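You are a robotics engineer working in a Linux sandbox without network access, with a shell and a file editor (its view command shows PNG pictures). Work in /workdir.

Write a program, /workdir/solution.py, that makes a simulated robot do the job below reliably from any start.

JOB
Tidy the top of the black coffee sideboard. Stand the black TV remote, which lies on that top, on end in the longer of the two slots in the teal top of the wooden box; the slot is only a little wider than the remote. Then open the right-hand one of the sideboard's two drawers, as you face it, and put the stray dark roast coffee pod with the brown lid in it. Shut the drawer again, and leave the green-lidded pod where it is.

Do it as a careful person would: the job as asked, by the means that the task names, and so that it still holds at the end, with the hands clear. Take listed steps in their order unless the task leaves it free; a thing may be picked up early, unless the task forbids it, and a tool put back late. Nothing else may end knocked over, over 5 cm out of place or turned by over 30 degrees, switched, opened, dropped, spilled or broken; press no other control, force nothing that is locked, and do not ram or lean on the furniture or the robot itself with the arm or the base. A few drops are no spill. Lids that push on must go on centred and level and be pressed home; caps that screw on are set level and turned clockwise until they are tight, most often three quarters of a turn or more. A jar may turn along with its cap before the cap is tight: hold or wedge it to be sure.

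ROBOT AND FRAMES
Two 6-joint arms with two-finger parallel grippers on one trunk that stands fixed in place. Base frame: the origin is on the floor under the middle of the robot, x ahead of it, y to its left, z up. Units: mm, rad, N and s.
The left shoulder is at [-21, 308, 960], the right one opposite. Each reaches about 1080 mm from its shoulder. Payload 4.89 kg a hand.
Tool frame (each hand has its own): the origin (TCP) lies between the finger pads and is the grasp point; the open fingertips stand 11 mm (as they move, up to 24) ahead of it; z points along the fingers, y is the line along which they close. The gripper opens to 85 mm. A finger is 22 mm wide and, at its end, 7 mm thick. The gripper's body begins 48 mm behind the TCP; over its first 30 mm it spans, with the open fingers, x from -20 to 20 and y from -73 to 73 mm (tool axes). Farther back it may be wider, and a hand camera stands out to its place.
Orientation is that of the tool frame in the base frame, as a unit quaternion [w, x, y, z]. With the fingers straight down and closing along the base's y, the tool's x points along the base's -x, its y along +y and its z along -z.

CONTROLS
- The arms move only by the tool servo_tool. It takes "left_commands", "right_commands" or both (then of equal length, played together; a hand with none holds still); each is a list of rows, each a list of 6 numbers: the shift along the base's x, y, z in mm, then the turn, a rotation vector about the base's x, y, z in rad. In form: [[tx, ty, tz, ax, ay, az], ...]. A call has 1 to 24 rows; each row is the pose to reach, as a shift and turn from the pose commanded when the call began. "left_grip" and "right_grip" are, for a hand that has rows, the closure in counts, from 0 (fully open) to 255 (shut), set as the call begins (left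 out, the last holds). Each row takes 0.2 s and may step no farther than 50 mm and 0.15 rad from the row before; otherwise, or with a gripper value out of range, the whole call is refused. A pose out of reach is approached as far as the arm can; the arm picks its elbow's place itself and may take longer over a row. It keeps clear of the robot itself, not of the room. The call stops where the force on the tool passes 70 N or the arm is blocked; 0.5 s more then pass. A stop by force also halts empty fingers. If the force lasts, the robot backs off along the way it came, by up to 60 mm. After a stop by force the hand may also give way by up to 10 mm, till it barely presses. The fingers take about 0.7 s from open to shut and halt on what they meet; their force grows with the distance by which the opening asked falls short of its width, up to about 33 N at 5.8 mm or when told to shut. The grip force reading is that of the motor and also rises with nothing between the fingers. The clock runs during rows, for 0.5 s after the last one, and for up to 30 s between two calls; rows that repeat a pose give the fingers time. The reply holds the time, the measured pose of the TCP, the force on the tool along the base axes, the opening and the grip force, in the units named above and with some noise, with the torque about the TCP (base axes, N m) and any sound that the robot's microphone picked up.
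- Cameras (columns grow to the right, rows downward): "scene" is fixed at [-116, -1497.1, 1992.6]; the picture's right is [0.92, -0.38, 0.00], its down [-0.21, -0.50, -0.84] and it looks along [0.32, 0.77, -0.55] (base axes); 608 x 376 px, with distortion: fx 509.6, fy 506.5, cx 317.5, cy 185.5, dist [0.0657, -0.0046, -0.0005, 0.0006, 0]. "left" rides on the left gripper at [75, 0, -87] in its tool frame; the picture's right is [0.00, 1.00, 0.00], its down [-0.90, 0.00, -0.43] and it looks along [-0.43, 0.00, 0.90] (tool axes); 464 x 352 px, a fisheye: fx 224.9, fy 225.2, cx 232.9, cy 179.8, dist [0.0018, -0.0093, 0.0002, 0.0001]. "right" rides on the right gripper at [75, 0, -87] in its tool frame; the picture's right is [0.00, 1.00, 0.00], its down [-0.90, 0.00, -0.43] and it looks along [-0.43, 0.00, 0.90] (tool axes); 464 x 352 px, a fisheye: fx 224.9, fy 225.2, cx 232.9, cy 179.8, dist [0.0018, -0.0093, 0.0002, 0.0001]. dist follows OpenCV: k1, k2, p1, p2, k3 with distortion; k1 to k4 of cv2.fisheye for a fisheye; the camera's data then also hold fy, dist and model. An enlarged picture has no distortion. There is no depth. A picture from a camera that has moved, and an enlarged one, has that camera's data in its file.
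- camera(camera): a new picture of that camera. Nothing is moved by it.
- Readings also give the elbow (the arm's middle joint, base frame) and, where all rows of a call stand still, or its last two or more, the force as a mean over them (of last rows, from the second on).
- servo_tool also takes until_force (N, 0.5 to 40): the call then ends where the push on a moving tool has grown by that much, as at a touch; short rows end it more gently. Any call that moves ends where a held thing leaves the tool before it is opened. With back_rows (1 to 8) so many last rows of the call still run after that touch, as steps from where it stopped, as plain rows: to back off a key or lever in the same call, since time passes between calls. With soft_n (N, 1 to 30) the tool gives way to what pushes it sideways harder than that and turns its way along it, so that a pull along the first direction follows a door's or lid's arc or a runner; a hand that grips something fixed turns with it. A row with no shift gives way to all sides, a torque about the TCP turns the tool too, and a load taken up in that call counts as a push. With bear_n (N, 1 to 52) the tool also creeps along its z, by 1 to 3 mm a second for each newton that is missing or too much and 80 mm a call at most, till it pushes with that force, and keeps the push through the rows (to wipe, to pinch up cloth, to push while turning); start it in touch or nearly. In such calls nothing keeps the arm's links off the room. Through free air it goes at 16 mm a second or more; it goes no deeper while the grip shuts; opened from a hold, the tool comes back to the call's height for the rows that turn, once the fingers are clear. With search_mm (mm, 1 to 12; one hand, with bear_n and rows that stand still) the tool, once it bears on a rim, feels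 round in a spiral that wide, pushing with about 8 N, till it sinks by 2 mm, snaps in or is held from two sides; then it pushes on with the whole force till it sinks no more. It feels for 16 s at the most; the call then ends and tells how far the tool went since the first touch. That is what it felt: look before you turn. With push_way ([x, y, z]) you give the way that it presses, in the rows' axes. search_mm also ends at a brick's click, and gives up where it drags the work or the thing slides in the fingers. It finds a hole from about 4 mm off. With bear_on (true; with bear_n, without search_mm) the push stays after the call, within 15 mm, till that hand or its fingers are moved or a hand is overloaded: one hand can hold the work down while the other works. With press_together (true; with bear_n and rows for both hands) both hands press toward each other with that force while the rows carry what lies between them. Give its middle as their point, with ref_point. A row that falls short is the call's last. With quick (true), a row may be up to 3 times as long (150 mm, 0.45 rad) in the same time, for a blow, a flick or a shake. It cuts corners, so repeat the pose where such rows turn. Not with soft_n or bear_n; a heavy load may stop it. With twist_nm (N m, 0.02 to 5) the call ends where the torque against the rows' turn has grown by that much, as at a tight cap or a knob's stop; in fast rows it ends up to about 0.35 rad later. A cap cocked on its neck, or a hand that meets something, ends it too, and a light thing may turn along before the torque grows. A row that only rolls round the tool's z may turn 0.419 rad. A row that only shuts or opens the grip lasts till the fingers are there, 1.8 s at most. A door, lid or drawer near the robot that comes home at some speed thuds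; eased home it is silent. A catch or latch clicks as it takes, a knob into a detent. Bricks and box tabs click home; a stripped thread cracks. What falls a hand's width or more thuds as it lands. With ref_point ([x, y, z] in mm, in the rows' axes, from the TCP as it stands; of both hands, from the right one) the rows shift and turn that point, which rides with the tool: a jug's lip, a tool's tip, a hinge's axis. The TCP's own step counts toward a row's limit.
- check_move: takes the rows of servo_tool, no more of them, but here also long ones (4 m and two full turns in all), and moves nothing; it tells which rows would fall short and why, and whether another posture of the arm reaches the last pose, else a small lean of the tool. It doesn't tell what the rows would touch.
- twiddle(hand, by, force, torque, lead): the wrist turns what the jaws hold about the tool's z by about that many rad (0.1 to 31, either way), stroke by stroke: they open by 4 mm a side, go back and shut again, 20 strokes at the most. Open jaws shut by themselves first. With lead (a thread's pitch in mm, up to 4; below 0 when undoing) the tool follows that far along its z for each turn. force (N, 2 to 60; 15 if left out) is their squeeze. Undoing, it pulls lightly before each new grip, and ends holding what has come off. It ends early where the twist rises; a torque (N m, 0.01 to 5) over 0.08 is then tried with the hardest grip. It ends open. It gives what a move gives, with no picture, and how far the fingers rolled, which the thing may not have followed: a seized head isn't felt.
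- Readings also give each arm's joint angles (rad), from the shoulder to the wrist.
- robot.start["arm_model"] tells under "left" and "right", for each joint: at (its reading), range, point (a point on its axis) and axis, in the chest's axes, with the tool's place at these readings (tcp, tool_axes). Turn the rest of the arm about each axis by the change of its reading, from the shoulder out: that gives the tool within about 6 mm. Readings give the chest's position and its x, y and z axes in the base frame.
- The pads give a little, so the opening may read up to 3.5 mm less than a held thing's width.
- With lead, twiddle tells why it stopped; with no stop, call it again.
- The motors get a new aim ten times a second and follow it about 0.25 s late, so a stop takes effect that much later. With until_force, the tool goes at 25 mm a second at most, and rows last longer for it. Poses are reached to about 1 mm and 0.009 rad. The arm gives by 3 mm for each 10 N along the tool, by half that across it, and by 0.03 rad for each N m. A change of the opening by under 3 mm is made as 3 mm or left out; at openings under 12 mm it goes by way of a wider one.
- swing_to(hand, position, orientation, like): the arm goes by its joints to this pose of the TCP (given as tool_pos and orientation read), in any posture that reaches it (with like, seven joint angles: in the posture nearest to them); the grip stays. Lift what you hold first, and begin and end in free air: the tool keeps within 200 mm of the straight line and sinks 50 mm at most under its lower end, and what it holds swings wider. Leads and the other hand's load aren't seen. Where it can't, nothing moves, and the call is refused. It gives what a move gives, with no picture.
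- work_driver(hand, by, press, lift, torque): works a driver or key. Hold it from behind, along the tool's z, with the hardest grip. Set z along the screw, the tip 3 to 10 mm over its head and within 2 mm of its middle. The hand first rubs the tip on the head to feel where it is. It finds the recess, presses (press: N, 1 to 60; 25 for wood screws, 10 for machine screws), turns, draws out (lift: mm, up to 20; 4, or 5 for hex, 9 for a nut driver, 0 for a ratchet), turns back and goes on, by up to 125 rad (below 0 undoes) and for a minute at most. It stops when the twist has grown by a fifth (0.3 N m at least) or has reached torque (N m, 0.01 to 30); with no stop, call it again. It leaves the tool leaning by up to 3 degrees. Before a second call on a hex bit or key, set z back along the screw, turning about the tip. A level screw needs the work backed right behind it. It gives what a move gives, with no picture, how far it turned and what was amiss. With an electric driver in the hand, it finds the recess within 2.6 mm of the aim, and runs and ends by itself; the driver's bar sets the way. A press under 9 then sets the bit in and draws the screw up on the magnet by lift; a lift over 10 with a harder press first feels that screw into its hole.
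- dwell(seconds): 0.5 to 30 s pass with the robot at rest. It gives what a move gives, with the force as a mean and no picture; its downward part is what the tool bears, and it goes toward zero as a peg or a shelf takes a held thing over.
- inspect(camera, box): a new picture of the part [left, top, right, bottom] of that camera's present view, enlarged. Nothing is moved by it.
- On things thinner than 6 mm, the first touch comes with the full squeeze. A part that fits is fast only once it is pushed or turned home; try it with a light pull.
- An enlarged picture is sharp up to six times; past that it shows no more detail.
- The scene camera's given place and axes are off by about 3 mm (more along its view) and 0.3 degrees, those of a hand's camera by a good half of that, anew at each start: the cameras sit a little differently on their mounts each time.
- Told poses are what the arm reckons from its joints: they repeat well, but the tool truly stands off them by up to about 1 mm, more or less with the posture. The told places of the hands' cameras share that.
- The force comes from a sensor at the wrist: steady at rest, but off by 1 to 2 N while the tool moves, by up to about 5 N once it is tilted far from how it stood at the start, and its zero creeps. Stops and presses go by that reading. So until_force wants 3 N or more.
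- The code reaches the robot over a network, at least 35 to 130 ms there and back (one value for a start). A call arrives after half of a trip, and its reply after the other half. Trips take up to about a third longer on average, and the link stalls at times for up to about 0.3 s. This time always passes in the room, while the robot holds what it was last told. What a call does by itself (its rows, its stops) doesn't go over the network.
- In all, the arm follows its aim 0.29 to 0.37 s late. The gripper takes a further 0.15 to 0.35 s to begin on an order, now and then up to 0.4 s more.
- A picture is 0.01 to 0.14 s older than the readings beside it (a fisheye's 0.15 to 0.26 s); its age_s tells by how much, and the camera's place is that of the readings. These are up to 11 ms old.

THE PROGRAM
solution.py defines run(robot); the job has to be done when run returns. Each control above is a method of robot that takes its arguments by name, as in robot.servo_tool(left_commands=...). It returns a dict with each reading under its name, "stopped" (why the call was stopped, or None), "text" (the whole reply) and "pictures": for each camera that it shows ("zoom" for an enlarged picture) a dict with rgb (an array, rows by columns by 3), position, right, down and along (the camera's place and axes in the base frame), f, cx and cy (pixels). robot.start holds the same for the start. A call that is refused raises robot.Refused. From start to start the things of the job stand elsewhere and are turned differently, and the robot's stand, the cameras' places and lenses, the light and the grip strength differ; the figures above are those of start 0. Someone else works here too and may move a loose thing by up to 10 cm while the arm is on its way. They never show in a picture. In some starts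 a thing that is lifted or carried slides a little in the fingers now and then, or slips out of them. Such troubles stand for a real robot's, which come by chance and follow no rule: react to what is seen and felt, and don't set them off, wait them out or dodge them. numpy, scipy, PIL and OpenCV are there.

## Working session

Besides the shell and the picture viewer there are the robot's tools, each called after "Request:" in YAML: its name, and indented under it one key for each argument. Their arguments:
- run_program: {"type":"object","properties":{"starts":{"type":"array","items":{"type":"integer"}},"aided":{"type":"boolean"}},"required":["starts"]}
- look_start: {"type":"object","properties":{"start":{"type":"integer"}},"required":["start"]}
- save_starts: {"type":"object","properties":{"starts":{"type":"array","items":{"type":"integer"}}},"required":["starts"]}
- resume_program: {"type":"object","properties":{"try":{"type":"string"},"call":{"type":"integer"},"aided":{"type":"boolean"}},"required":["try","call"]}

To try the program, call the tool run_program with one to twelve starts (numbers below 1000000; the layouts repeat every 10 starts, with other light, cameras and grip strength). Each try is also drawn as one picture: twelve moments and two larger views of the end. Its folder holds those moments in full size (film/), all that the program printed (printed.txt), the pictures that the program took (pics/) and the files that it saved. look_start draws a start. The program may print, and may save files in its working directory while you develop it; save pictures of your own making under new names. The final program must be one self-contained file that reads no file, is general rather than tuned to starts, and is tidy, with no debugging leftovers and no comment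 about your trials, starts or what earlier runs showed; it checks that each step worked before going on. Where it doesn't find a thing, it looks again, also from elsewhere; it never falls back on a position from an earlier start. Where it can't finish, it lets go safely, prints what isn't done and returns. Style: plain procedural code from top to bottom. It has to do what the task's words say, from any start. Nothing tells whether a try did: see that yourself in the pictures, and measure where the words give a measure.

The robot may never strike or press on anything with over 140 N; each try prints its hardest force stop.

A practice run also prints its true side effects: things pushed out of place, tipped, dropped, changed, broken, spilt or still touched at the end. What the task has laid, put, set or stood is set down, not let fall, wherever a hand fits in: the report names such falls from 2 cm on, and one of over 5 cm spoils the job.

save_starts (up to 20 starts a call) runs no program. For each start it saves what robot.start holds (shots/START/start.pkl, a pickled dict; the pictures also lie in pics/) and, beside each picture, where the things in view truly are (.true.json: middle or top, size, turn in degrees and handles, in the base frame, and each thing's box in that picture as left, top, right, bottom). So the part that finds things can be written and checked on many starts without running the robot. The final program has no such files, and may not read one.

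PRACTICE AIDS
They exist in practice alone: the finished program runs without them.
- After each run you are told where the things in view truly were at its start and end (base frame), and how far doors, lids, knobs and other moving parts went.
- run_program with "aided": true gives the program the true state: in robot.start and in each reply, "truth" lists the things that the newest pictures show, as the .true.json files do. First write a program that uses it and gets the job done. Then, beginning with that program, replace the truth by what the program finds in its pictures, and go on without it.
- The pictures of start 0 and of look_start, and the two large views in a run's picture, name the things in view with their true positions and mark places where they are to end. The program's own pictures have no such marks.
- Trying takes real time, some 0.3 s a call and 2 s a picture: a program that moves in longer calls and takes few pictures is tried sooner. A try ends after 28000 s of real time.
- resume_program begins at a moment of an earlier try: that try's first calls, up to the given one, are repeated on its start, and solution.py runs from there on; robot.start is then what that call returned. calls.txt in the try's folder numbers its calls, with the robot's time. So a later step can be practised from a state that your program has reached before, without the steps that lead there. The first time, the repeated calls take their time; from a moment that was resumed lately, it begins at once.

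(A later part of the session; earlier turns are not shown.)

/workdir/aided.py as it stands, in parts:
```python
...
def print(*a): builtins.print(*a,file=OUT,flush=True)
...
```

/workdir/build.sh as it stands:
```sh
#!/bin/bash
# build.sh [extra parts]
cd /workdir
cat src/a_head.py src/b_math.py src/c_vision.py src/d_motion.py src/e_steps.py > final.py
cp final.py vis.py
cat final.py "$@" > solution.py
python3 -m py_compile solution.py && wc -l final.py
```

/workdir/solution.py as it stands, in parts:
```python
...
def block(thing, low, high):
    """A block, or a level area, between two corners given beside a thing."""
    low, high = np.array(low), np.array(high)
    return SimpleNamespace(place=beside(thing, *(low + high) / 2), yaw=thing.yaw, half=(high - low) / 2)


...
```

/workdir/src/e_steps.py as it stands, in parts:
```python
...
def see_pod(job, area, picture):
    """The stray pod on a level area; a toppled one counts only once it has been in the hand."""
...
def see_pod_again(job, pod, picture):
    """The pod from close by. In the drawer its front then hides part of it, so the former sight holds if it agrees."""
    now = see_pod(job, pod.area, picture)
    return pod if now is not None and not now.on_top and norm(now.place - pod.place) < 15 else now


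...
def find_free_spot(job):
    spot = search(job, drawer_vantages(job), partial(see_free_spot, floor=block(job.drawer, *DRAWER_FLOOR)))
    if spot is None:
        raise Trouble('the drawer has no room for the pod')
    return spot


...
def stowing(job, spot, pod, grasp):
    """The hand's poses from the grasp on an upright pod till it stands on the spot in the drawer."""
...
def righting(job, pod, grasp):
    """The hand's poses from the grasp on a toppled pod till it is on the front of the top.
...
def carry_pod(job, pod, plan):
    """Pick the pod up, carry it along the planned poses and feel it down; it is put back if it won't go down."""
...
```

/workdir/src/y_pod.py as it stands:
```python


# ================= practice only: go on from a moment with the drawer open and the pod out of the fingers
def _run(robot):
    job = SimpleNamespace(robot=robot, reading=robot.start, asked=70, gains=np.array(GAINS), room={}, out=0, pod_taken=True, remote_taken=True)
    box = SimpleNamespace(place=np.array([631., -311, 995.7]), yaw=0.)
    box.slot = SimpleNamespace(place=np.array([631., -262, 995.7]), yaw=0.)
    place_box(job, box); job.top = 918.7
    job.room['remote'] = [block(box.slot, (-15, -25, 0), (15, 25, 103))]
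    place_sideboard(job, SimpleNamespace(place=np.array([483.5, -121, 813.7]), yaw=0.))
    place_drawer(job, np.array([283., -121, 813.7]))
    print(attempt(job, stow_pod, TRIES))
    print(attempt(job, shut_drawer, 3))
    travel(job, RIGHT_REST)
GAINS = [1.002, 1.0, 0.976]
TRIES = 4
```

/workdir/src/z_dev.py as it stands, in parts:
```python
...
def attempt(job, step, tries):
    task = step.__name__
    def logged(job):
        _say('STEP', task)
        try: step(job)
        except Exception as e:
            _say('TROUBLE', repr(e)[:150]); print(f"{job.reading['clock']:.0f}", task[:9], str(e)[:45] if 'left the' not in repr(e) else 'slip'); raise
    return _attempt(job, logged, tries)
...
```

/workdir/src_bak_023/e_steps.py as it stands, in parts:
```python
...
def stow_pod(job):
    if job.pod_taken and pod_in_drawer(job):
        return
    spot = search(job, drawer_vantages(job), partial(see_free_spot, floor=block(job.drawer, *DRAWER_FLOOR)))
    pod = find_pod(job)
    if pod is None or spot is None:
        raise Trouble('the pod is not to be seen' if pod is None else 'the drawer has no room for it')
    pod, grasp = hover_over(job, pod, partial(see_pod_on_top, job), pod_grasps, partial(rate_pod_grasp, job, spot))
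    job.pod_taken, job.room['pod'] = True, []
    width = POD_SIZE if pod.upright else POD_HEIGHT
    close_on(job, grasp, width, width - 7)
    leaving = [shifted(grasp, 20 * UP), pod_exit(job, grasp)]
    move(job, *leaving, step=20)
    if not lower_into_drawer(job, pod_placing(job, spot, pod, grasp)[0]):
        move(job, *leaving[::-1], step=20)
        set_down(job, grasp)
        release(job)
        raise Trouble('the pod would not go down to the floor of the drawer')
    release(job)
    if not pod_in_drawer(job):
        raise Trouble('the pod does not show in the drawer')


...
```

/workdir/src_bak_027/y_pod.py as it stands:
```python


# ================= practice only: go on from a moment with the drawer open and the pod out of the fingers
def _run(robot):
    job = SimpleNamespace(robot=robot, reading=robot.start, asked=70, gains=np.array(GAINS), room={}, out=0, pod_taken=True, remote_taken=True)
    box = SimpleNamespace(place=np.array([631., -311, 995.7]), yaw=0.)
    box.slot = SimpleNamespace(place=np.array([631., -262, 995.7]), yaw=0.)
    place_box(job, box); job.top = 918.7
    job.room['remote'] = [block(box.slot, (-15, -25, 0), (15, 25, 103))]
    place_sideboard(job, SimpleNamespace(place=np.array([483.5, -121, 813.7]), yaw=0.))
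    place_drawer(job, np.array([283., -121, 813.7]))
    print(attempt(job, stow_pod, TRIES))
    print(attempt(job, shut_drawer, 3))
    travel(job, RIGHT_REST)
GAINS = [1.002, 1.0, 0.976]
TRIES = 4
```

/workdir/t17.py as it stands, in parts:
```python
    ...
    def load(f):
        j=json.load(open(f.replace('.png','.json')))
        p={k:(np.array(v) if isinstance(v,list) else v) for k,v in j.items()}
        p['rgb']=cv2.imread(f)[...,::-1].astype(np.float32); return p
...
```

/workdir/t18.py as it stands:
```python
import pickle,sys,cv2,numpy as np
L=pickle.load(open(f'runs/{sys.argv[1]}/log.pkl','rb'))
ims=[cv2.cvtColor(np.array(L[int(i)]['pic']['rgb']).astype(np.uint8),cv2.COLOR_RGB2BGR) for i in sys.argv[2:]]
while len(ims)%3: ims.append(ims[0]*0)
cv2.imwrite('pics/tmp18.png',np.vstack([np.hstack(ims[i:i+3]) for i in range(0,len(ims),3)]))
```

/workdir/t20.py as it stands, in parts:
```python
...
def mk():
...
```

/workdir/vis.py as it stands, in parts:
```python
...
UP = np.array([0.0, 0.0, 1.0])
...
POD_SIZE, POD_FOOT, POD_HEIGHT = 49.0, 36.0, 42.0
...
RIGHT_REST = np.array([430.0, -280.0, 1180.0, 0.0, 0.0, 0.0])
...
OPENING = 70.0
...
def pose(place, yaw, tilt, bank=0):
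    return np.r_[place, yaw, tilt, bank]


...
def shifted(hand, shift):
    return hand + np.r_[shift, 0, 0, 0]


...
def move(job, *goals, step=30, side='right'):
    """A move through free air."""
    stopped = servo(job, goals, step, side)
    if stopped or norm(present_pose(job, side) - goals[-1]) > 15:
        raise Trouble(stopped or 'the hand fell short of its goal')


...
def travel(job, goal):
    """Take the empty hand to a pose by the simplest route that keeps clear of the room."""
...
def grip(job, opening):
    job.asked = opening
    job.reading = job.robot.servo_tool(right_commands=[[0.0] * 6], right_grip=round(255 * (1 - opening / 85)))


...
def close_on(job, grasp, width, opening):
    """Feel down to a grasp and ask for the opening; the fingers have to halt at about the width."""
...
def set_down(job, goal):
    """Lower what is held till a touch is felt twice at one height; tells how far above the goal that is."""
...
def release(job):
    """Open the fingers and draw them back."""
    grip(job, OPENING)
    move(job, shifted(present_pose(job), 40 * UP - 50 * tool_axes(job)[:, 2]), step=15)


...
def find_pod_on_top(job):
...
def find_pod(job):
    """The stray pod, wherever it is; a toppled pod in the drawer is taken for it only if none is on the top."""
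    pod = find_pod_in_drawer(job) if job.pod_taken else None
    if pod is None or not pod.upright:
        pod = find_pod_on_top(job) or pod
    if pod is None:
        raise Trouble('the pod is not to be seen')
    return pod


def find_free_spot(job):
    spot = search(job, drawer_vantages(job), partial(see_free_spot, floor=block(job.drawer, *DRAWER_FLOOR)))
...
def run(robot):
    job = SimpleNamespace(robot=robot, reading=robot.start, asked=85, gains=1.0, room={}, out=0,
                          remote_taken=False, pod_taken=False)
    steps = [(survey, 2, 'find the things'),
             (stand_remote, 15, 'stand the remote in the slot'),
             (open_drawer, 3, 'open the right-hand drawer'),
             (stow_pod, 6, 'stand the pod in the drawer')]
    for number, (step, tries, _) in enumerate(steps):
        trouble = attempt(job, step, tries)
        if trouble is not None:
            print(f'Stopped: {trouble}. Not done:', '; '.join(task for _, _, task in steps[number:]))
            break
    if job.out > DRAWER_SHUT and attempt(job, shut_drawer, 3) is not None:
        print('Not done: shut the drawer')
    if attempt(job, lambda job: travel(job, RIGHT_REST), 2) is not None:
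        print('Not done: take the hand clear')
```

Request:
resume_program:
  try: "027_start48"
  call: 88
  aided: true

```text
start 48: the program ran to its end; ended at 323 s after 112 calls; force stops 0; side effects: none; picture: runs/033_start48/film.png
truly, at the start (base frame, mm): tv remote middle [845.0, -256.0, 928.0], turned 60.0 degrees; long sorter hole top [630.0, -261.0, 926.0], turned 90.0 degrees; coffee pod drawer middle [645.0, -120.0, 802.0], slid to 0.0 (shut 0.0, open 288.0); dark roast coffee pod middle [579.0, -150.0, 941.0], turned 95.0 degrees; brew button middle [588.0, 15.0, 1114.0], slid to -0.0 (shut 0.0, open 2.0); cup size dial middle [575.0, -72.0, 1137.0], turned to 0.0 degrees (shut 0.0, open 100.0); brewer lid middle [683.0, -30.0, 1200.0], turned to -0.0 degrees (shut 0.0, open 80.0); shape sorter middle [630.0, -310.0, 958.0], turned 90.0 degrees; pod coffee brewer middle [710.0, 32.0, 1050.0], turned -90.0 degrees; brewer water tank middle [765.0, 115.0, 1042.0], turned -90.0 degrees; frother button middle [570.0, 310.0, 941.0], slid to -0.0 (shut 0.0, open 2.0)
truly, at the end (base frame, mm): tv remote middle [625.0, -263.0, 1012.0], turned -90.0 degrees; long sorter hole top [630.0, -261.0, 926.0], turned 90.0 degrees; coffee pod drawer middle [645.0, -120.0, 802.0], slid to -0.0 (shut 0.0, open 288.0); dark roast coffee pod middle [581.0, -131.0, 792.0], turned -37.0 degrees; remote power button middle [615.0, -263.0, 1067.0], slid to -0.0 (shut 0.0, open 2.0); volume up button middle [615.0, -263.0, 1027.0], slid to -0.0 (shut 0.0, open 2.0); cup size dial middle [575.0, -72.0, 1137.0], turned to 0.0 degrees (shut 0.0, open 100.0); volume down button middle [615.0, -263.0, 997.0], slid to -0.0 (shut 0.0,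 open 2.0); brew button middle [588.0, 15.0, 1114.0], slid to -0.0 (shut 0.0, open 2.0); shape sorter middle [630.0, -310.0, 958.0], turned 90.0 degrees; frother button middle [570.0, 310.0, 941.0], slid to -0.0 (shut 0.0, open 2.0); brewer lid middle [683.0, -30.0, 1200.0], turned to -0.0 degrees (shut 0.0, open 80.0); milk frother base middle [630.0, 310.0, 943.0], turned -90.0 degrees; brewer water tank middle [765.0, 115.0, 1042.0], turned -90.0 degrees; decaf coffee pod middle [570.0, 470.0, 941.0], turned -90.0 degrees; pod coffee brewer middle [710.0, 32.0, 1050.0], turned -90.0 degrees
truly, parts that move: coffee pod drawer slides from 0 (shut) to 288 (open) mm: 0 at the start, 0 to 198.4 on the way, -0 at the end; brew button slides from 0 (shut) to 2 (open) mm: -0 at the start, -0 to -0 on the way, -0 at the end; cup size dial turns from 0 (shut) to 100 (open) degrees: 0 at the start, 0 to 0 on the way, 0 at the end; brewer lid turns from 0 (shut) to 80 (open) degrees: -0 at the start, -0 to -0 on the way, -0 at the end; frother button slides from 0 (shut) to 2 (open) mm: -0 at the start, -0 to -0 on the way, -0 at the end; remote power button slides from 0 (shut) to 2 (open) mm: -0 at the start, -0 to -0 on the way, -0 at the end; volume up button slides from 0 (shut) to 2 (open) mm: -0 at the start, -0 to -0 on the way, -0 at the end; volume down button slides from 0 (shut) to 2 (open) mm: -0 at the start, -0 to -0 on the way, -0 at the end
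None
None
```

```bash
cd /workdir && python3 - <<'EOF'
t=open('src/y_pod.py').read()
t=t.replace("pod_taken=True","pod_taken=False").replace("    print(attempt(job, stow_pod, TRIES))","""    pod = find_pod_on_top(job)
    g = pose(pod.lid + 3 * UP, 0, 30)
    grip(job, OPENING); travel(job, shifted(g, 40 * UP)); close_on(job, g, POD_SIZE, POD_SIZE - 7)
    h = np.r_[WHERE, g[2:]]
    move(job, shifted(g, 15 * UP), shifted(h, 15 * UP), step=10); set_down(job, h); release(job)
    travel(job, RIGHT_REST)
    print(attempt(job, stow_pod, TRIES))""")+"WHERE = [541., -75.]\n"
open('src/y_moved.py','w').write(t)
EOF
./build.sh src/z_dev.py src/y_moved.py
```

```text
1188 final.py
```

Request:
resume_program:
  try: "027_start40"
  call: 67
  aided: true

```text
start 40: the program ran to its end; ended at 191 s after 53 calls; force stops 0; side effects: none; picture: runs/034_start40/film.png
truly, at the start (base frame, mm): tv remote middle [861.0, -319.0, 928.0], turned -23.0 degrees; coffee pod drawer middle [645.0, -120.0, 802.0], slid to 0.0 (shut 0.0, open 288.0); dark roast coffee pod middle [534.0, -159.0, 941.0], turned -82.0 degrees; brew button middle [588.0, 15.0, 1114.0], slid to -0.0 (shut 0.0, open 2.0); cup size dial middle [575.0, -72.0, 1137.0], turned to 0.0 degrees (shut 0.0, open 100.0); brewer lid middle [683.0, -30.0, 1200.0], turned to -0.0 degrees (shut 0.0, open 80.0); shape sorter middle [630.0, -310.0, 958.0], turned 90.0 degrees; pod coffee brewer middle [710.0, 32.0, 1050.0], turned -90.0 degrees; brewer water tank middle [765.0, 115.0, 1042.0], turned -90.0 degrees; frother button middle [570.0, 310.0, 941.0], slid to -0.0 (shut 0.0, open 2.0); milk frother base middle [630.0, 310.0, 943.0], turned -90.0 degrees
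truly, at the end (base frame, mm): tv remote middle [626.0, -261.0, 1012.0], turned 90.0 degrees; coffee pod drawer middle [645.0, -120.0, 802.0], slid to 0.0 (shut 0.0, open 288.0); dark roast coffee pod middle [562.0, -86.0, 792.0], turned -73.0 degrees; volume down button middle [617.0, -261.0, 1027.0], slid to -0.0 (shut 0.0, open 2.0); cup size dial middle [575.0, -72.0, 1137.0], turned to 0.0 degrees (shut 0.0, open 100.0); volume up button middle [617.0, -261.0, 997.0], slid to -0.0 (shut 0.0, open 2.0); brew button middle [588.0, 15.0, 1114.0], slid to -0.0 (shut 0.0, open 2.0); shape sorter middle [630.0, -310.0, 958.0], turned 90.0 degrees; frother button middle [570.0, 310.0, 941.0], slid to -0.0 (shut 0.0, open 2.0); brewer lid middle [683.0, -30.0, 1200.0], turned to -0.0 degrees (shut 0.0, open 80.0); milk frother base middle [630.0, 310.0, 943.0], turned -90.0 degrees; brewer water tank middle [765.0, 115.0, 1042.0], turned -90.0 degrees; decaf coffee pod middle [570.0, 470.0, 941.0], turned -90.0 degrees; pod coffee brewer middle [710.0, 32.0, 1050.0], turned -90.0 degrees
truly, parts that move: coffee pod drawer slides from 0 (shut) to 288 (open) mm: 0 at the start, 0 to 200.8 on the way, 0 at the end; brew button slides from 0 (shut) to 2 (open) mm: -0 at the start, -0 to -0 on the way, -0 at the end; cup size dial turns from 0 (shut) to 100 (open) degrees: 0 at the start, 0 to 0 on the way, 0 at the end; brewer lid turns from 0 (shut) to 80 (open) degrees: -0 at the start, -0 to -0 on the way, -0 at the end; frother button slides from 0 (shut) to 2 (open) mm: -0 at the start, -0 to -0 on the way, -0 at the end; volume down button slides from 0 (shut) to 2 (open) mm: -0 at the start, -0 to -0 on the way, -0 at the end; volume up button slides from 0 (shut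) to 2 (open) mm: -0 at the start, -0 to -0 on the way, -0 at the end; remote power button slides from 0 (shut) to 2 (open) mm: -0 at the start, -0 to -0 on the way, -0 at the end
None
None
```

```bash
cd /workdir && cut -c1-190 runs/034_start40/out.txt | grep -v "grip (70" | sed -n 9,30p; ./build.sh; awk 'length>120' solution.py; python3 - <<'EOF'
import ast,re,collections
s=open('/workdir/solution.py').read(); t=ast.parse(s)
defs=[n.name for n in t.body if isinstance(n,(ast.FunctionDef,ast.ClassDef))]
for n in t.body:
    if isinstance(n,ast.Assign): defs+=[x.id for tg in n.targets for x in ast.walk(tg) if isinstance(x,ast.Name)]
    if isinstance(n,(ast.Import,ast.ImportFrom)): defs+=[(a.asname or a.name) for a in n.names]
used=collections.Counter(x.id for x in ast.walk(t) if isinstance(x,ast.Name) and isinstance(x.ctx,ast.Load))
print('unused:',[d for d in defs if not used[d]], 'dupes:',[d for d,c in collections.Counter(defs).items() if c>1])
print(re.findall(r'\bopen\(|pickle|truth|start\d',s))
EOF
sed -n '/- the pod$/,$p' solution.py
```

```text
      set_down 0.0
STEP stow_pod
128 look1 search<find_pod_on_top<g [513, -191, 1124, 0, 0, 0] R[626, -261, 1012]/90/90 P[544, -74, 941]/-81/0 D201
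      find_pod_on_top ([543.2, -73.8, 939.7], True, 0.0)
131 look2 search<find_free_spot<stow_pod [423, -121, 1004, 0, 0, 0] R[626, -261, 1012]/90/90 P[544, -74, 941]/-81/0 D201
136 look3 hover_over<g<carry_pod [543, -73, 1054, 0, 30, 0] R[626, -261, 1012]/90/90 P[544, -74, 941]/-81/0 D201
138 look4 hover_over<g<carry_pod [545, -74, 994, 0, 30, 0] R[626, -261, 1012]/90/90 P[544, -74, 941]/-81/0 D201
      hover_over ([544.2, -73.2, 918.7], [544.2, -73.2, 963.7, 0.0, 30.0, 0.0], 'clear', 1.1)
140   servo close_on {'until_force': 8} off [0.8, 0.2, -0.8, 0.1, 0.0, 0.1] F [0.6, -1.1, 0.5] w 70.3  []
      grip (42.0, 47.7, 18.7)
149   servo set_down {'until_force': 6} off [0.0, 0.5, 0.5, 0.1, -0.2, -0.0] F [1.2, -1.7, -0.2] w 47.7  []
153   servo set_down {'until_force': 4} off [0.0, -0.2, 16.7, 0.1, -0.2, -0.0] F [1.0, -0.5, 0.1] w 47.7 stopped in row 15 (right hand): the forc []
154   servo set_down {'until_force': 4} off [-0.1, -0.3, 16.7, 0.1, -0.2, -0.0] F [0.9, -0.7, 0.0] w 47.7 stopped in row 4 (right hand): the force []
      set_down 1.7
160 look5 search<find_pod_in_drawer<g [423, -121, 1004, 0, 0, 0] R[626, -261, 1012]/90/90 P[362, -86, 792]/-73/0 D201
      find_pod_in_drawer ([361.2, -85.0, 790.7], True, 0.0)
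STEP shut_drawer
164 look6 search<find_knob<g [253, -122, 911, 0, 35, 0] R[626, -261, 1012]/90/90 P[362, -86, 792]/-73/0 D201
      find_knob ([282.8, -119.2, 813.7], 200.7)
169   servo close_on {'until_force': 8} off [-0.3, 0.2, -1.1, -0.1, 0.3, 0.0] F [0.8, -1.0, 0.9] w 70.3  []
      grip (15, 29.6, 27.4)
175   servo slide_drawer {'soft_n': 6} off [-3.9, 0.5, -0.7, 0.3, -0.2, -0.1] F [-13.1, 3.2, 0.5] w 29.6  []
1188 final.py
unused: [] dupes: []
[]
# ---------------------------------------------------------------- the pod

def see_pod(job, area, picture):
    """The stray pod on a level area; a toppled one counts only once it has been in the hand."""
    wider = SimpleNamespace(place=area.place, yaw=area.yaw, half=area.half + (30, 30, 0))
    solids = job.room['fixtures'] + job.room['box']
    for see in (see_upright_pods, see_toppled_pods) if job.pod_taken else (see_upright_pods,):
        for pod in see(picture, wider):
            if distance_to(area, pod.place) < 1 and all(distance_to(solid, pod.middle) > 5 for solid in solids):
                pod.area, pod.on_top = area, area.place[2] > job.top - 20
                return pod
    return None


def see_pod_again(job, pod, picture):
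    """The pod from close by. In the drawer its front then hides part of it, so the former sight holds if it agrees."""
    now = see_pod(job, pod.area, picture)
    return pod if now is not None and not now.on_top and norm(now.place - pod.place) < 15 else now


def find_pod_on_top(job):
    vantages = vantages_beside(job.front, (30, -70, 310, 0, 0), (0, -160, 340, 0, 10), (-40, 60, 320, 0, 10),
                               (200, -100, 360, 0, 0), (330, -140, 340, 0, 0))
    top = block(job.front, (22, -260, KNOB_BELOW_TOP), (420, 300, KNOB_BELOW_TOP))
    pod = search(job, vantages, partial(see_pod, job, top))
    job.room['pod'] = [] if pod is None else [block(pod, (-22, -22, 0), (22, 22, POD_HEIGHT))]
    return pod


def drawer_vantages(job):
    return vantages_beside(job.drawer, (140, 0, 190, 0, 0), (140, -90, 210, 0, 0), (140, 80, 210, 0, 0))


def find_pod_in_drawer(job):
    return search(job, drawer_vantages(job), partial(see_pod, job, block(job.drawer, *DRAWER_FLOOR)))


def find_pod(job):
    """The stray pod, wherever it is; a toppled pod in the drawer is taken for it only if none is on the top."""
    pod = find_pod_in_drawer(job) if job.pod_taken else None
    if pod is None or not pod.upright:
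        pod = find_pod_on_top(job) or pod
    if pod is None:
        raise Trouble('the pod is not to be seen')
    return pod


def find_free_spot(job):
    spot = search(job, drawer_vantages(job), partial(see_free_spot, floor=block(job.drawer, *DRAWER_FLOOR)))
    if spot is None:
        raise Trouble('the drawer has no room for the pod')
    return spot


def pod_grasps(pod):
    """Grasps from above; and slanting ones across the rim if the pod lies on the top with its lid toward the robot."""
    if pod.upright:
        return [pose(pod.lid + 3 * UP, *angles) for angles in product(range(-150, 151, 10), range(-30, 31, 10))]
    grasps = [pose(pod.middle + 10 * UP, *angles) for angles in product(POD_YAWS, (0, -10, -20))]
    return grasps + [pose(pod.lid - 6 * attitude(yaw, -SLANT)[:, 2], yaw, -SLANT) for yaw in (140, 165, -140)
                     if pod.on_top and np.cos(np.radians(yaw - pod.yaw)) > 0.94]


def slanting(grasp):
    return grasp[4] == -SLANT


def pod_leaving(job, pod, grasp):
    """The hand's poses as it lifts the pod and takes it out in front of the top."""
    lifted = shifted(grasp, max(job.top + 15 - pod.place[2], 15) * UP)
    return [lifted, shifted(lifted, turn(job.front.yaw) @ [min(-55 - seen_from(job.front, grasp[:3])[0], 0), 0, 0])]


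def stowing(job, spot, pod, grasp):
    """The hand's poses from the grasp on an upright pod till it stands on the spot in the drawer."""
    def rate(placing):
        room = clearance(job, path([shifted(placing, 90 * UP), placing], 30), ignoring=('pod',))
        return min(room, 12) - 0.02 * abs(placing[3] - grasp[3])

    tilt = np.clip(grasp[4], -20, 20)
    placing = max((pose(spot + grasp[:3] - pod.place, job.front.yaw + yaw, tilt) for yaw in (0, 165)), key=rate)
    return [*pod_leaving(job, pod, grasp), shifted(placing, 110 * UP), placing]


def righting(job, pod, grasp):
    """The hand's poses from the grasp on a toppled pod till it is on the front of the top.

    A slanting grasp stands it up there; any other lays it with its lid toward the robot, ready for a slanting one.
    """
    spot = beside(job.front, 50, -60, KNOB_BELOW_TOP)
    goal = pod_at(spot, job.front.yaw + (0 if slanting(grasp) else 160), slanting(grasp))
    turned = goal.axes @ pod.axes.T
    placing = pose_with_axes(goal.middle + turned @ (grasp[:3] - pod.middle), turned @ attitude(*grasp[3:]))
    placing[3] = np.clip(placing[3], POD_YAWS[0], POD_YAWS[-1])
    lifted, out = pod_leaving(job, pod, grasp)
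    return [lifted, out, pose(out[:3], grasp[3], 0), pose(out[:3], placing[3], 0), shifted(placing, 20 * UP), placing]


def rate_pod_grasp(job, plan, pod, grasp):
    """Room for the hand counts first; then a square grip on a toppled pod, an upright hand and little turning."""
    route = plan(pod, grasp)
    taking = clearance(job, path([shifted(grasp, 90 * UP), grasp, *route[:2]], 30),
                       ignoring=('sideboard', 'pod') if pod.on_top else ('pod',))
    placing = clearance(job, path(route[1:], 30), ignoring=('pod',))
    square = 0 if pod.upright else np.cos(np.radians(4 * (grasp[3] - pod.yaw)))
    return (min(taking, placing + 8, 20) + 3 * square + 22 * slanting(grasp) - 0.2 * abs(grasp[4])
            - 0.01 * abs(grasp[3]) - 0.02 * abs(route[-1][3] - grasp[3]))


def carry_pod(job, pod, plan):
    """Pick the pod up, carry it along the planned poses and feel it down; it is put back if it won't go down."""
    pod, grasp = hover_over(job, pod, partial(see_pod_again, job, pod), pod_grasps, partial(rate_pod_grasp, job, plan))
    *route, placing = plan(pod, grasp)
    check_room(job, path([grasp, *route, placing], 30), ignoring=('sideboard', 'drawer', 'pod'))
    job.pod_taken, job.room['pod'] = True, []
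    close_on(job, grasp, POD_SIZE, POD_SIZE - 7 if pod.upright else POD_FOOT)
    move(job, *route, step=20)
    for inward in (8, -8, 16, 0):
        if set_down(job, np.r_[present_pose(job)[:2], placing[2:]]) < 18:
            release(job)
            return
        move(job, np.r_[present_pose(job)[:2], route[-1][2:]], shifted(route[-1], inward * turn(job.front.yaw)[:, 0]))
    move(job, *route[::-1], step=20)
    set_down(job, grasp)
    release(job)
    raise Trouble('the pod would not go down')


def stow_pod(job):
    """Carry the pod till it is seen standing in the drawer; one that has toppled is stood up on the top first."""
    for _ in range(5):
        pod = find_pod(job)
        if not pod.upright:
            carry_pod(job, pod, partial(righting, job))
        elif pod.on_top:
            carry_pod(job, pod, partial(stowing, job, find_free_spot(job)))
        else:
            return
    raise Trouble('the pod does not stand in the drawer')


# ---------------------------------------------------------------- the job

def attempt(job, step, tries):
    """Try a step till it has worked; returns what went wrong last if it never did."""
    for _ in range(tries):
        try:
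            step(job)
            return None
        except (Trouble, job.robot.Refused) as trouble:
            reason = trouble
        with suppress(Trouble, job.robot.Refused):
            let_go_safely(job)
    return reason


def run(robot):
    job = SimpleNamespace(robot=robot, reading=robot.start, asked=85, gains=1.0, room={}, out=0,
                          remote_taken=False, pod_taken=False)
    steps = [(survey, 2, 'find the things'),
             (stand_remote, 15, 'stand the remote in the slot'),
             (open_drawer, 3, 'open the right-hand drawer'),
             (stow_pod, 6, 'stand the pod in the drawer')]
    for number, (step, tries, _) in enumerate(steps):
        trouble = attempt(job, step, tries)
        if trouble is not None:
            print(f'Stopped: {trouble}. Not done:', '; '.join(task for _, _, task in steps[number:]))
            break
    if job.out > DRAWER_SHUT and attempt(job, shut_drawer, 3) is not None:
        print('Not done: shut the drawer')
    if attempt(job, lambda job: travel(job, RIGHT_REST), 2) is not None:
        print('Not done: take the hand clear')
```

```bash
cd /workdir && python3 - <<'EOF'
e=open('src/e_steps.py').read()
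e=e.replace('''def rate_pod_grasp(job, plan, pod, grasp):''','''def pod_route(job, spot, pod, grasp):
    return stowing(job, spot, pod, grasp) if pod.upright else righting(job, pod, grasp)


def rate_pod_grasp(job, spot, pod, grasp):''')
e=e.replace("    route = plan(pod, grasp)\n","    route = pod_route(job, spot, pod, grasp)\n")
e=e.replace('''def carry_pod(job, pod, plan):
    """Pick the pod up, carry it along the planned poses and feel it down; it is put back if it won't go down."""''','''def carry_pod(job, pod, spot):
    """Pick the pod up, carry it along its route and feel it down; it is put back if it won't go down."""''')
e=e.replace("partial(rate_pod_grasp, job, plan))\n    *route, placing = plan(pod, grasp)","partial(rate_pod_grasp, job, spot))\n    *route, placing = pod_route(job, spot, pod, grasp)")
e=e.replace('''        if not pod.upright:
            carry_pod(job, pod, partial(righting, job))
        elif pod.on_top:
            carry_pod(job, pod, partial(stowing, job, find_free_spot(job)))
        else:
            return
''','''        if pod.upright and not pod.on_top:
            return
        carry_pod(job, pod, find_free_spot(job))
''')
e=e.replace('''    """The pod from close by. In the drawer its front then hides part of it, so the former sight holds if it agrees."""''','''    """The pod from close by; the drawer's front hides part of one that lies in it, so there the former sight holds."""''')
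open('src/e_steps.py','w').write(e)
EOF
grep -n "plan" src/e_steps.py; ./build.sh src/z_dev.py src/y_pod.py; awk 'length>120' final.py
```

```text
1189 final.py
```

Request:
resume_program:
  try: "027_start48"
  call: 88

```text
start 48: the program ran to its end; ended at 368 s after 145 calls; force stops 0; side effects: none; picture: runs/035_start48/film.png
truly, at the start (base frame, mm): tv remote middle [845.0, -256.0, 928.0], turned 60.0 degrees; long sorter hole top [630.0, -261.0, 926.0], turned 90.0 degrees; coffee pod drawer middle [645.0, -120.0, 802.0], slid to 0.0 (shut 0.0, open 288.0); dark roast coffee pod middle [579.0, -150.0, 941.0], turned 95.0 degrees; brew button middle [588.0, 15.0, 1114.0], slid to -0.0 (shut 0.0, open 2.0); cup size dial middle [575.0, -72.0, 1137.0], turned to 0.0 degrees (shut 0.0, open 100.0); brewer lid middle [683.0, -30.0, 1200.0], turned to -0.0 degrees (shut 0.0, open 80.0); shape sorter middle [630.0, -310.0, 958.0], turned 90.0 degrees; pod coffee brewer middle [710.0, 32.0, 1050.0], turned -90.0 degrees; brewer water tank middle [765.0, 115.0, 1042.0], turned -90.0 degrees; frother button middle [570.0, 310.0, 941.0], slid to -0.0 (shut 0.0, open 2.0)
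truly, at the end (base frame, mm): tv remote middle [625.0, -263.0, 1012.0], turned -90.0 degrees; long sorter hole top [630.0, -261.0, 926.0], turned 90.0 degrees; coffee pod drawer middle [645.0, -120.0, 802.0], slid to -0.0 (shut 0.0, open 288.0); dark roast coffee pod middle [581.0, -109.0, 792.0], turned -48.0 degrees; remote power button middle [615.0, -263.0, 1067.0], slid to -0.0 (shut 0.0, open 2.0); volume up button middle [615.0, -263.0, 1027.0], slid to -0.0 (shut 0.0, open 2.0); cup size dial middle [575.0, -72.0, 1137.0], turned to 0.0 degrees (shut 0.0, open 100.0); volume down button middle [615.0, -263.0, 997.0], slid to -0.0 (shut 0.0, open 2.0); brew button middle [588.0, 15.0, 1114.0], slid to -0.0 (shut 0.0, open 2.0); shape sorter middle [630.0, -310.0, 958.0], turned 90.0 degrees; frother button middle [570.0, 310.0, 941.0], slid to -0.0 (shut 0.0, open 2.0); brewer lid middle [683.0, -30.0, 1200.0], turned to -0.0 degrees (shut 0.0, open 80.0); milk frother base middle [630.0, 310.0, 943.0], turned -90.0 degrees; brewer water tank middle [765.0, 115.0, 1042.0], turned -90.0 degrees; decaf coffee pod middle [570.0, 470.0, 941.0], turned -90.0 degrees; pod coffee brewer middle [710.0, 32.0, 1050.0], turned -90.0 degrees
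truly, parts that move: coffee pod drawer slides from 0 (shut) to 288 (open) mm: 0 at the start, 0 to 198.4 on the way, -0 at the end; brew button slides from 0 (shut) to 2 (open) mm: -0 at the start, -0 to -0 on the way, -0 at the end; cup size dial turns from 0 (shut) to 100 (open) degrees: 0 at the start, 0 to 0 on the way, 0 at the end; brewer lid turns from 0 (shut) to 80 (open) degrees: -0 at the start, -0 to -0 on the way, -0 at the end; frother button slides from 0 (shut) to 2 (open) mm: -0 at the start, -0 to -0 on the way, -0 at the end; remote power button slides from 0 (shut) to 2 (open) mm: -0 at the start, -0 to -0 on the way, -0 at the end; volume up button slides from 0 (shut) to 2 (open) mm: -0 at the start, -0 to -0 on the way, -0 at the end; volume down button slides from 0 (shut) to 2 (open) mm: -0 at the start, -0 to -0 on the way, -0 at the end
231 stow_pod the thing is no longer where it was seen
None
None
```

```bash
cd /workdir && cut -c1-170 runs/035_start48/out.txt | grep -v "servo set_down\|grip (70\|find_pod_in_drawer<" | sed -n 14,36p; grep -n TROUBLE -B3 runs/035_start48/out.txt | grep -o "look[0-9]*" | tr -d 'look' | xargs python3 t18.py 035_start48 12
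```

```text
167   servo close_on {'until_force': 8} off [0.7, 0.0, -0.3, 0.0, 0.0, -0.1] F [0.8, -0.2, -0.5] w 70.0  []
      grip (36.0, 45.1, 26.4)
      set_down 0.0
      find_pod_in_drawer None
208 look12 search<find_pod_on_top<g [514, -191, 1124, 0, 0, 0]
      find_pod_on_top ([531.8, -183.0, 938.7], False, 165.5)
212 look13 search<find_free_spot<stow_pod [424, -121, 1004, 0, 0, 0]
221 look14 hover_over<g<carry_pod [508, -177, 1037, 165, -40, 0]
231 look15 hover_over<g<carry_pod [747, -366, 1054, 0, 0, 0]
TROUBLE Trouble('the thing is no longer where it was seen')
STEP stow_pod
      find_pod_in_drawer None
250 look19 search<find_pod_on_top<g [514, -190, 1124, 0, 0, 0]
      find_pod_on_top ([532.0, -182.8, 938.7], False, 164.8)
253 look20 search<find_free_spot<stow_pod [423, -121, 1004, 0, 0, 0]
262 look21 hover_over<g<carry_pod [509, -176, 1037, 165, -40, 0]
264 look22 hover_over<g<carry_pod [511, -174, 977, 165, -40, 0]
      hover_over ([535.5, -180.5, 918.7], [512.0, -173.6, 946.9, 165.0, -40.0, 0.0], 'clear', 45.7)
267   servo close_on {'until_force': 8} off [-0.1, 0.6, -0.3, -0.3, -0.0, -0.1] F [-1.5, 0.5, 2.7] w 70.3  []
      grip (36.0, 48.3, 27.0)
      set_down 1.2
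      find_pod_in_drawer None
300 look26 search<find_pod_on_top<g [513, -192, 1124, 0, 0, 0]
```

View /workdir/pics/tmp18.png

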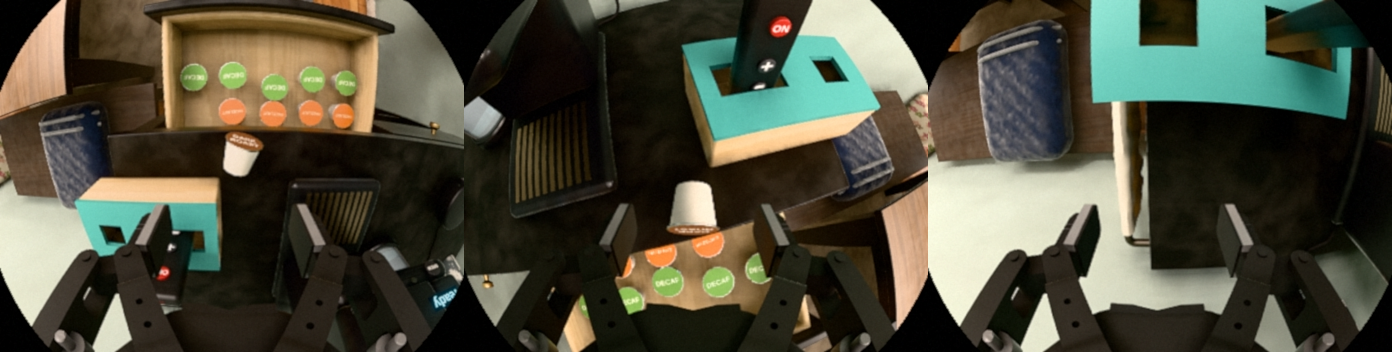

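```bash
cd /workdir && python3 - <<'EOF'
e=open('src/e_steps.py').read()
e=e.replace('''def see_pod(job, area, picture):
    """The stray pod on a level area; a toppled one counts only once it has been in the hand."""
    wider = SimpleNamespace(place=area.place, yaw=area.yaw, half=area.half + (30, 30, 0))
''','''def see_pod(job, area, picture, near=None):
    """The stray pod on a level area, or near a former place on it; a toppled one counts once it has been held."""
    view = block(near, (-130, -130, 0), (130, 130, 0)) if near else block(area, -area.half - 30, area.half + 30)
''')
e=e.replace("for pod in see(picture, wider):","for pod in see(picture, view):")
e=e.replace("now = see_pod(job, pod.area, picture)","now = see_pod(job, pod.area, picture, near=pod)")
open('src/e_steps.py','w').write(e)
EOF
./build.sh; awk 'length>120' solution.py
cat > t24.py <<'EOF'
import pickle
src=open('t20.py').read().split('def one')[0]; exec(src)
L=pickle.load(open('runs/035_start48/log.pkl','rb'))
job=mk(); top=block(job.front,(22,-260,105),(420,300,105))
P=lambda i:{**L[i]['pic'],'rgb':np.array(L[i]['pic']['rgb'],np.float32)}
pod=see_pod(job,top,P(12)); print(pod.place,pod.yaw,pod.upright)
for i in (14,21,22):
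    q=see_pod_again(job,pod,P(i)); print(i,q.place,q.yaw,q.upright)
EOF
python3 t24.py; python3 t23.py; cp solution.py cand_036.py
```

```text
1189 final.py
[ 531.66105351 -183.02917859  918.7       ] 163.7460969456004 False
14 [ 535.37547    -179.63176813  918.7       ] 165.76933519126797 False
21 [ 535.44178783 -179.89911902  918.7       ] 164.31229033021634 False
22 [ 535.65290676 -180.42683159  918.7       ] 163.58421356649598 False
163 ok of 173
WRONG [ 402. -171.  790.] False 027_start40 21 search<find_pod_in_drawer< [536, -76, 790] False
miss 027_start43 26 search<stow_pod<logged [550, -200, 941] True
WRONG [387. -45. 790.] False 027_start44 21 search<find_pod_in_drawer< [390, -120, 790] False
miss 027_start45 18 search<stow_pod<logged [550, -200, 941] True
WRONG [ 478. -160.  790.] False 027_start45 26 hover_over<g<carry_pod [506, -258, 790] False
WRONG [ 482. -161.  790.] False 027_start45 27 hover_over<g<carry_pod [506, -258, 790] False
miss 027_start48 18 search<stow_pod<logged [579, -150, 941] True
WRONG [ 380. -211.  790.] False 031_start48 23 hover_over<g<carry_pod [368, -214, 790] False
WRONG [ 380. -211.  790.] False 033_start48 7 hover_over<g<carry_pod [368, -214, 790] False
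miss 034_start40 2 search<find_free_spot<stow [544, -74, 941] True
```

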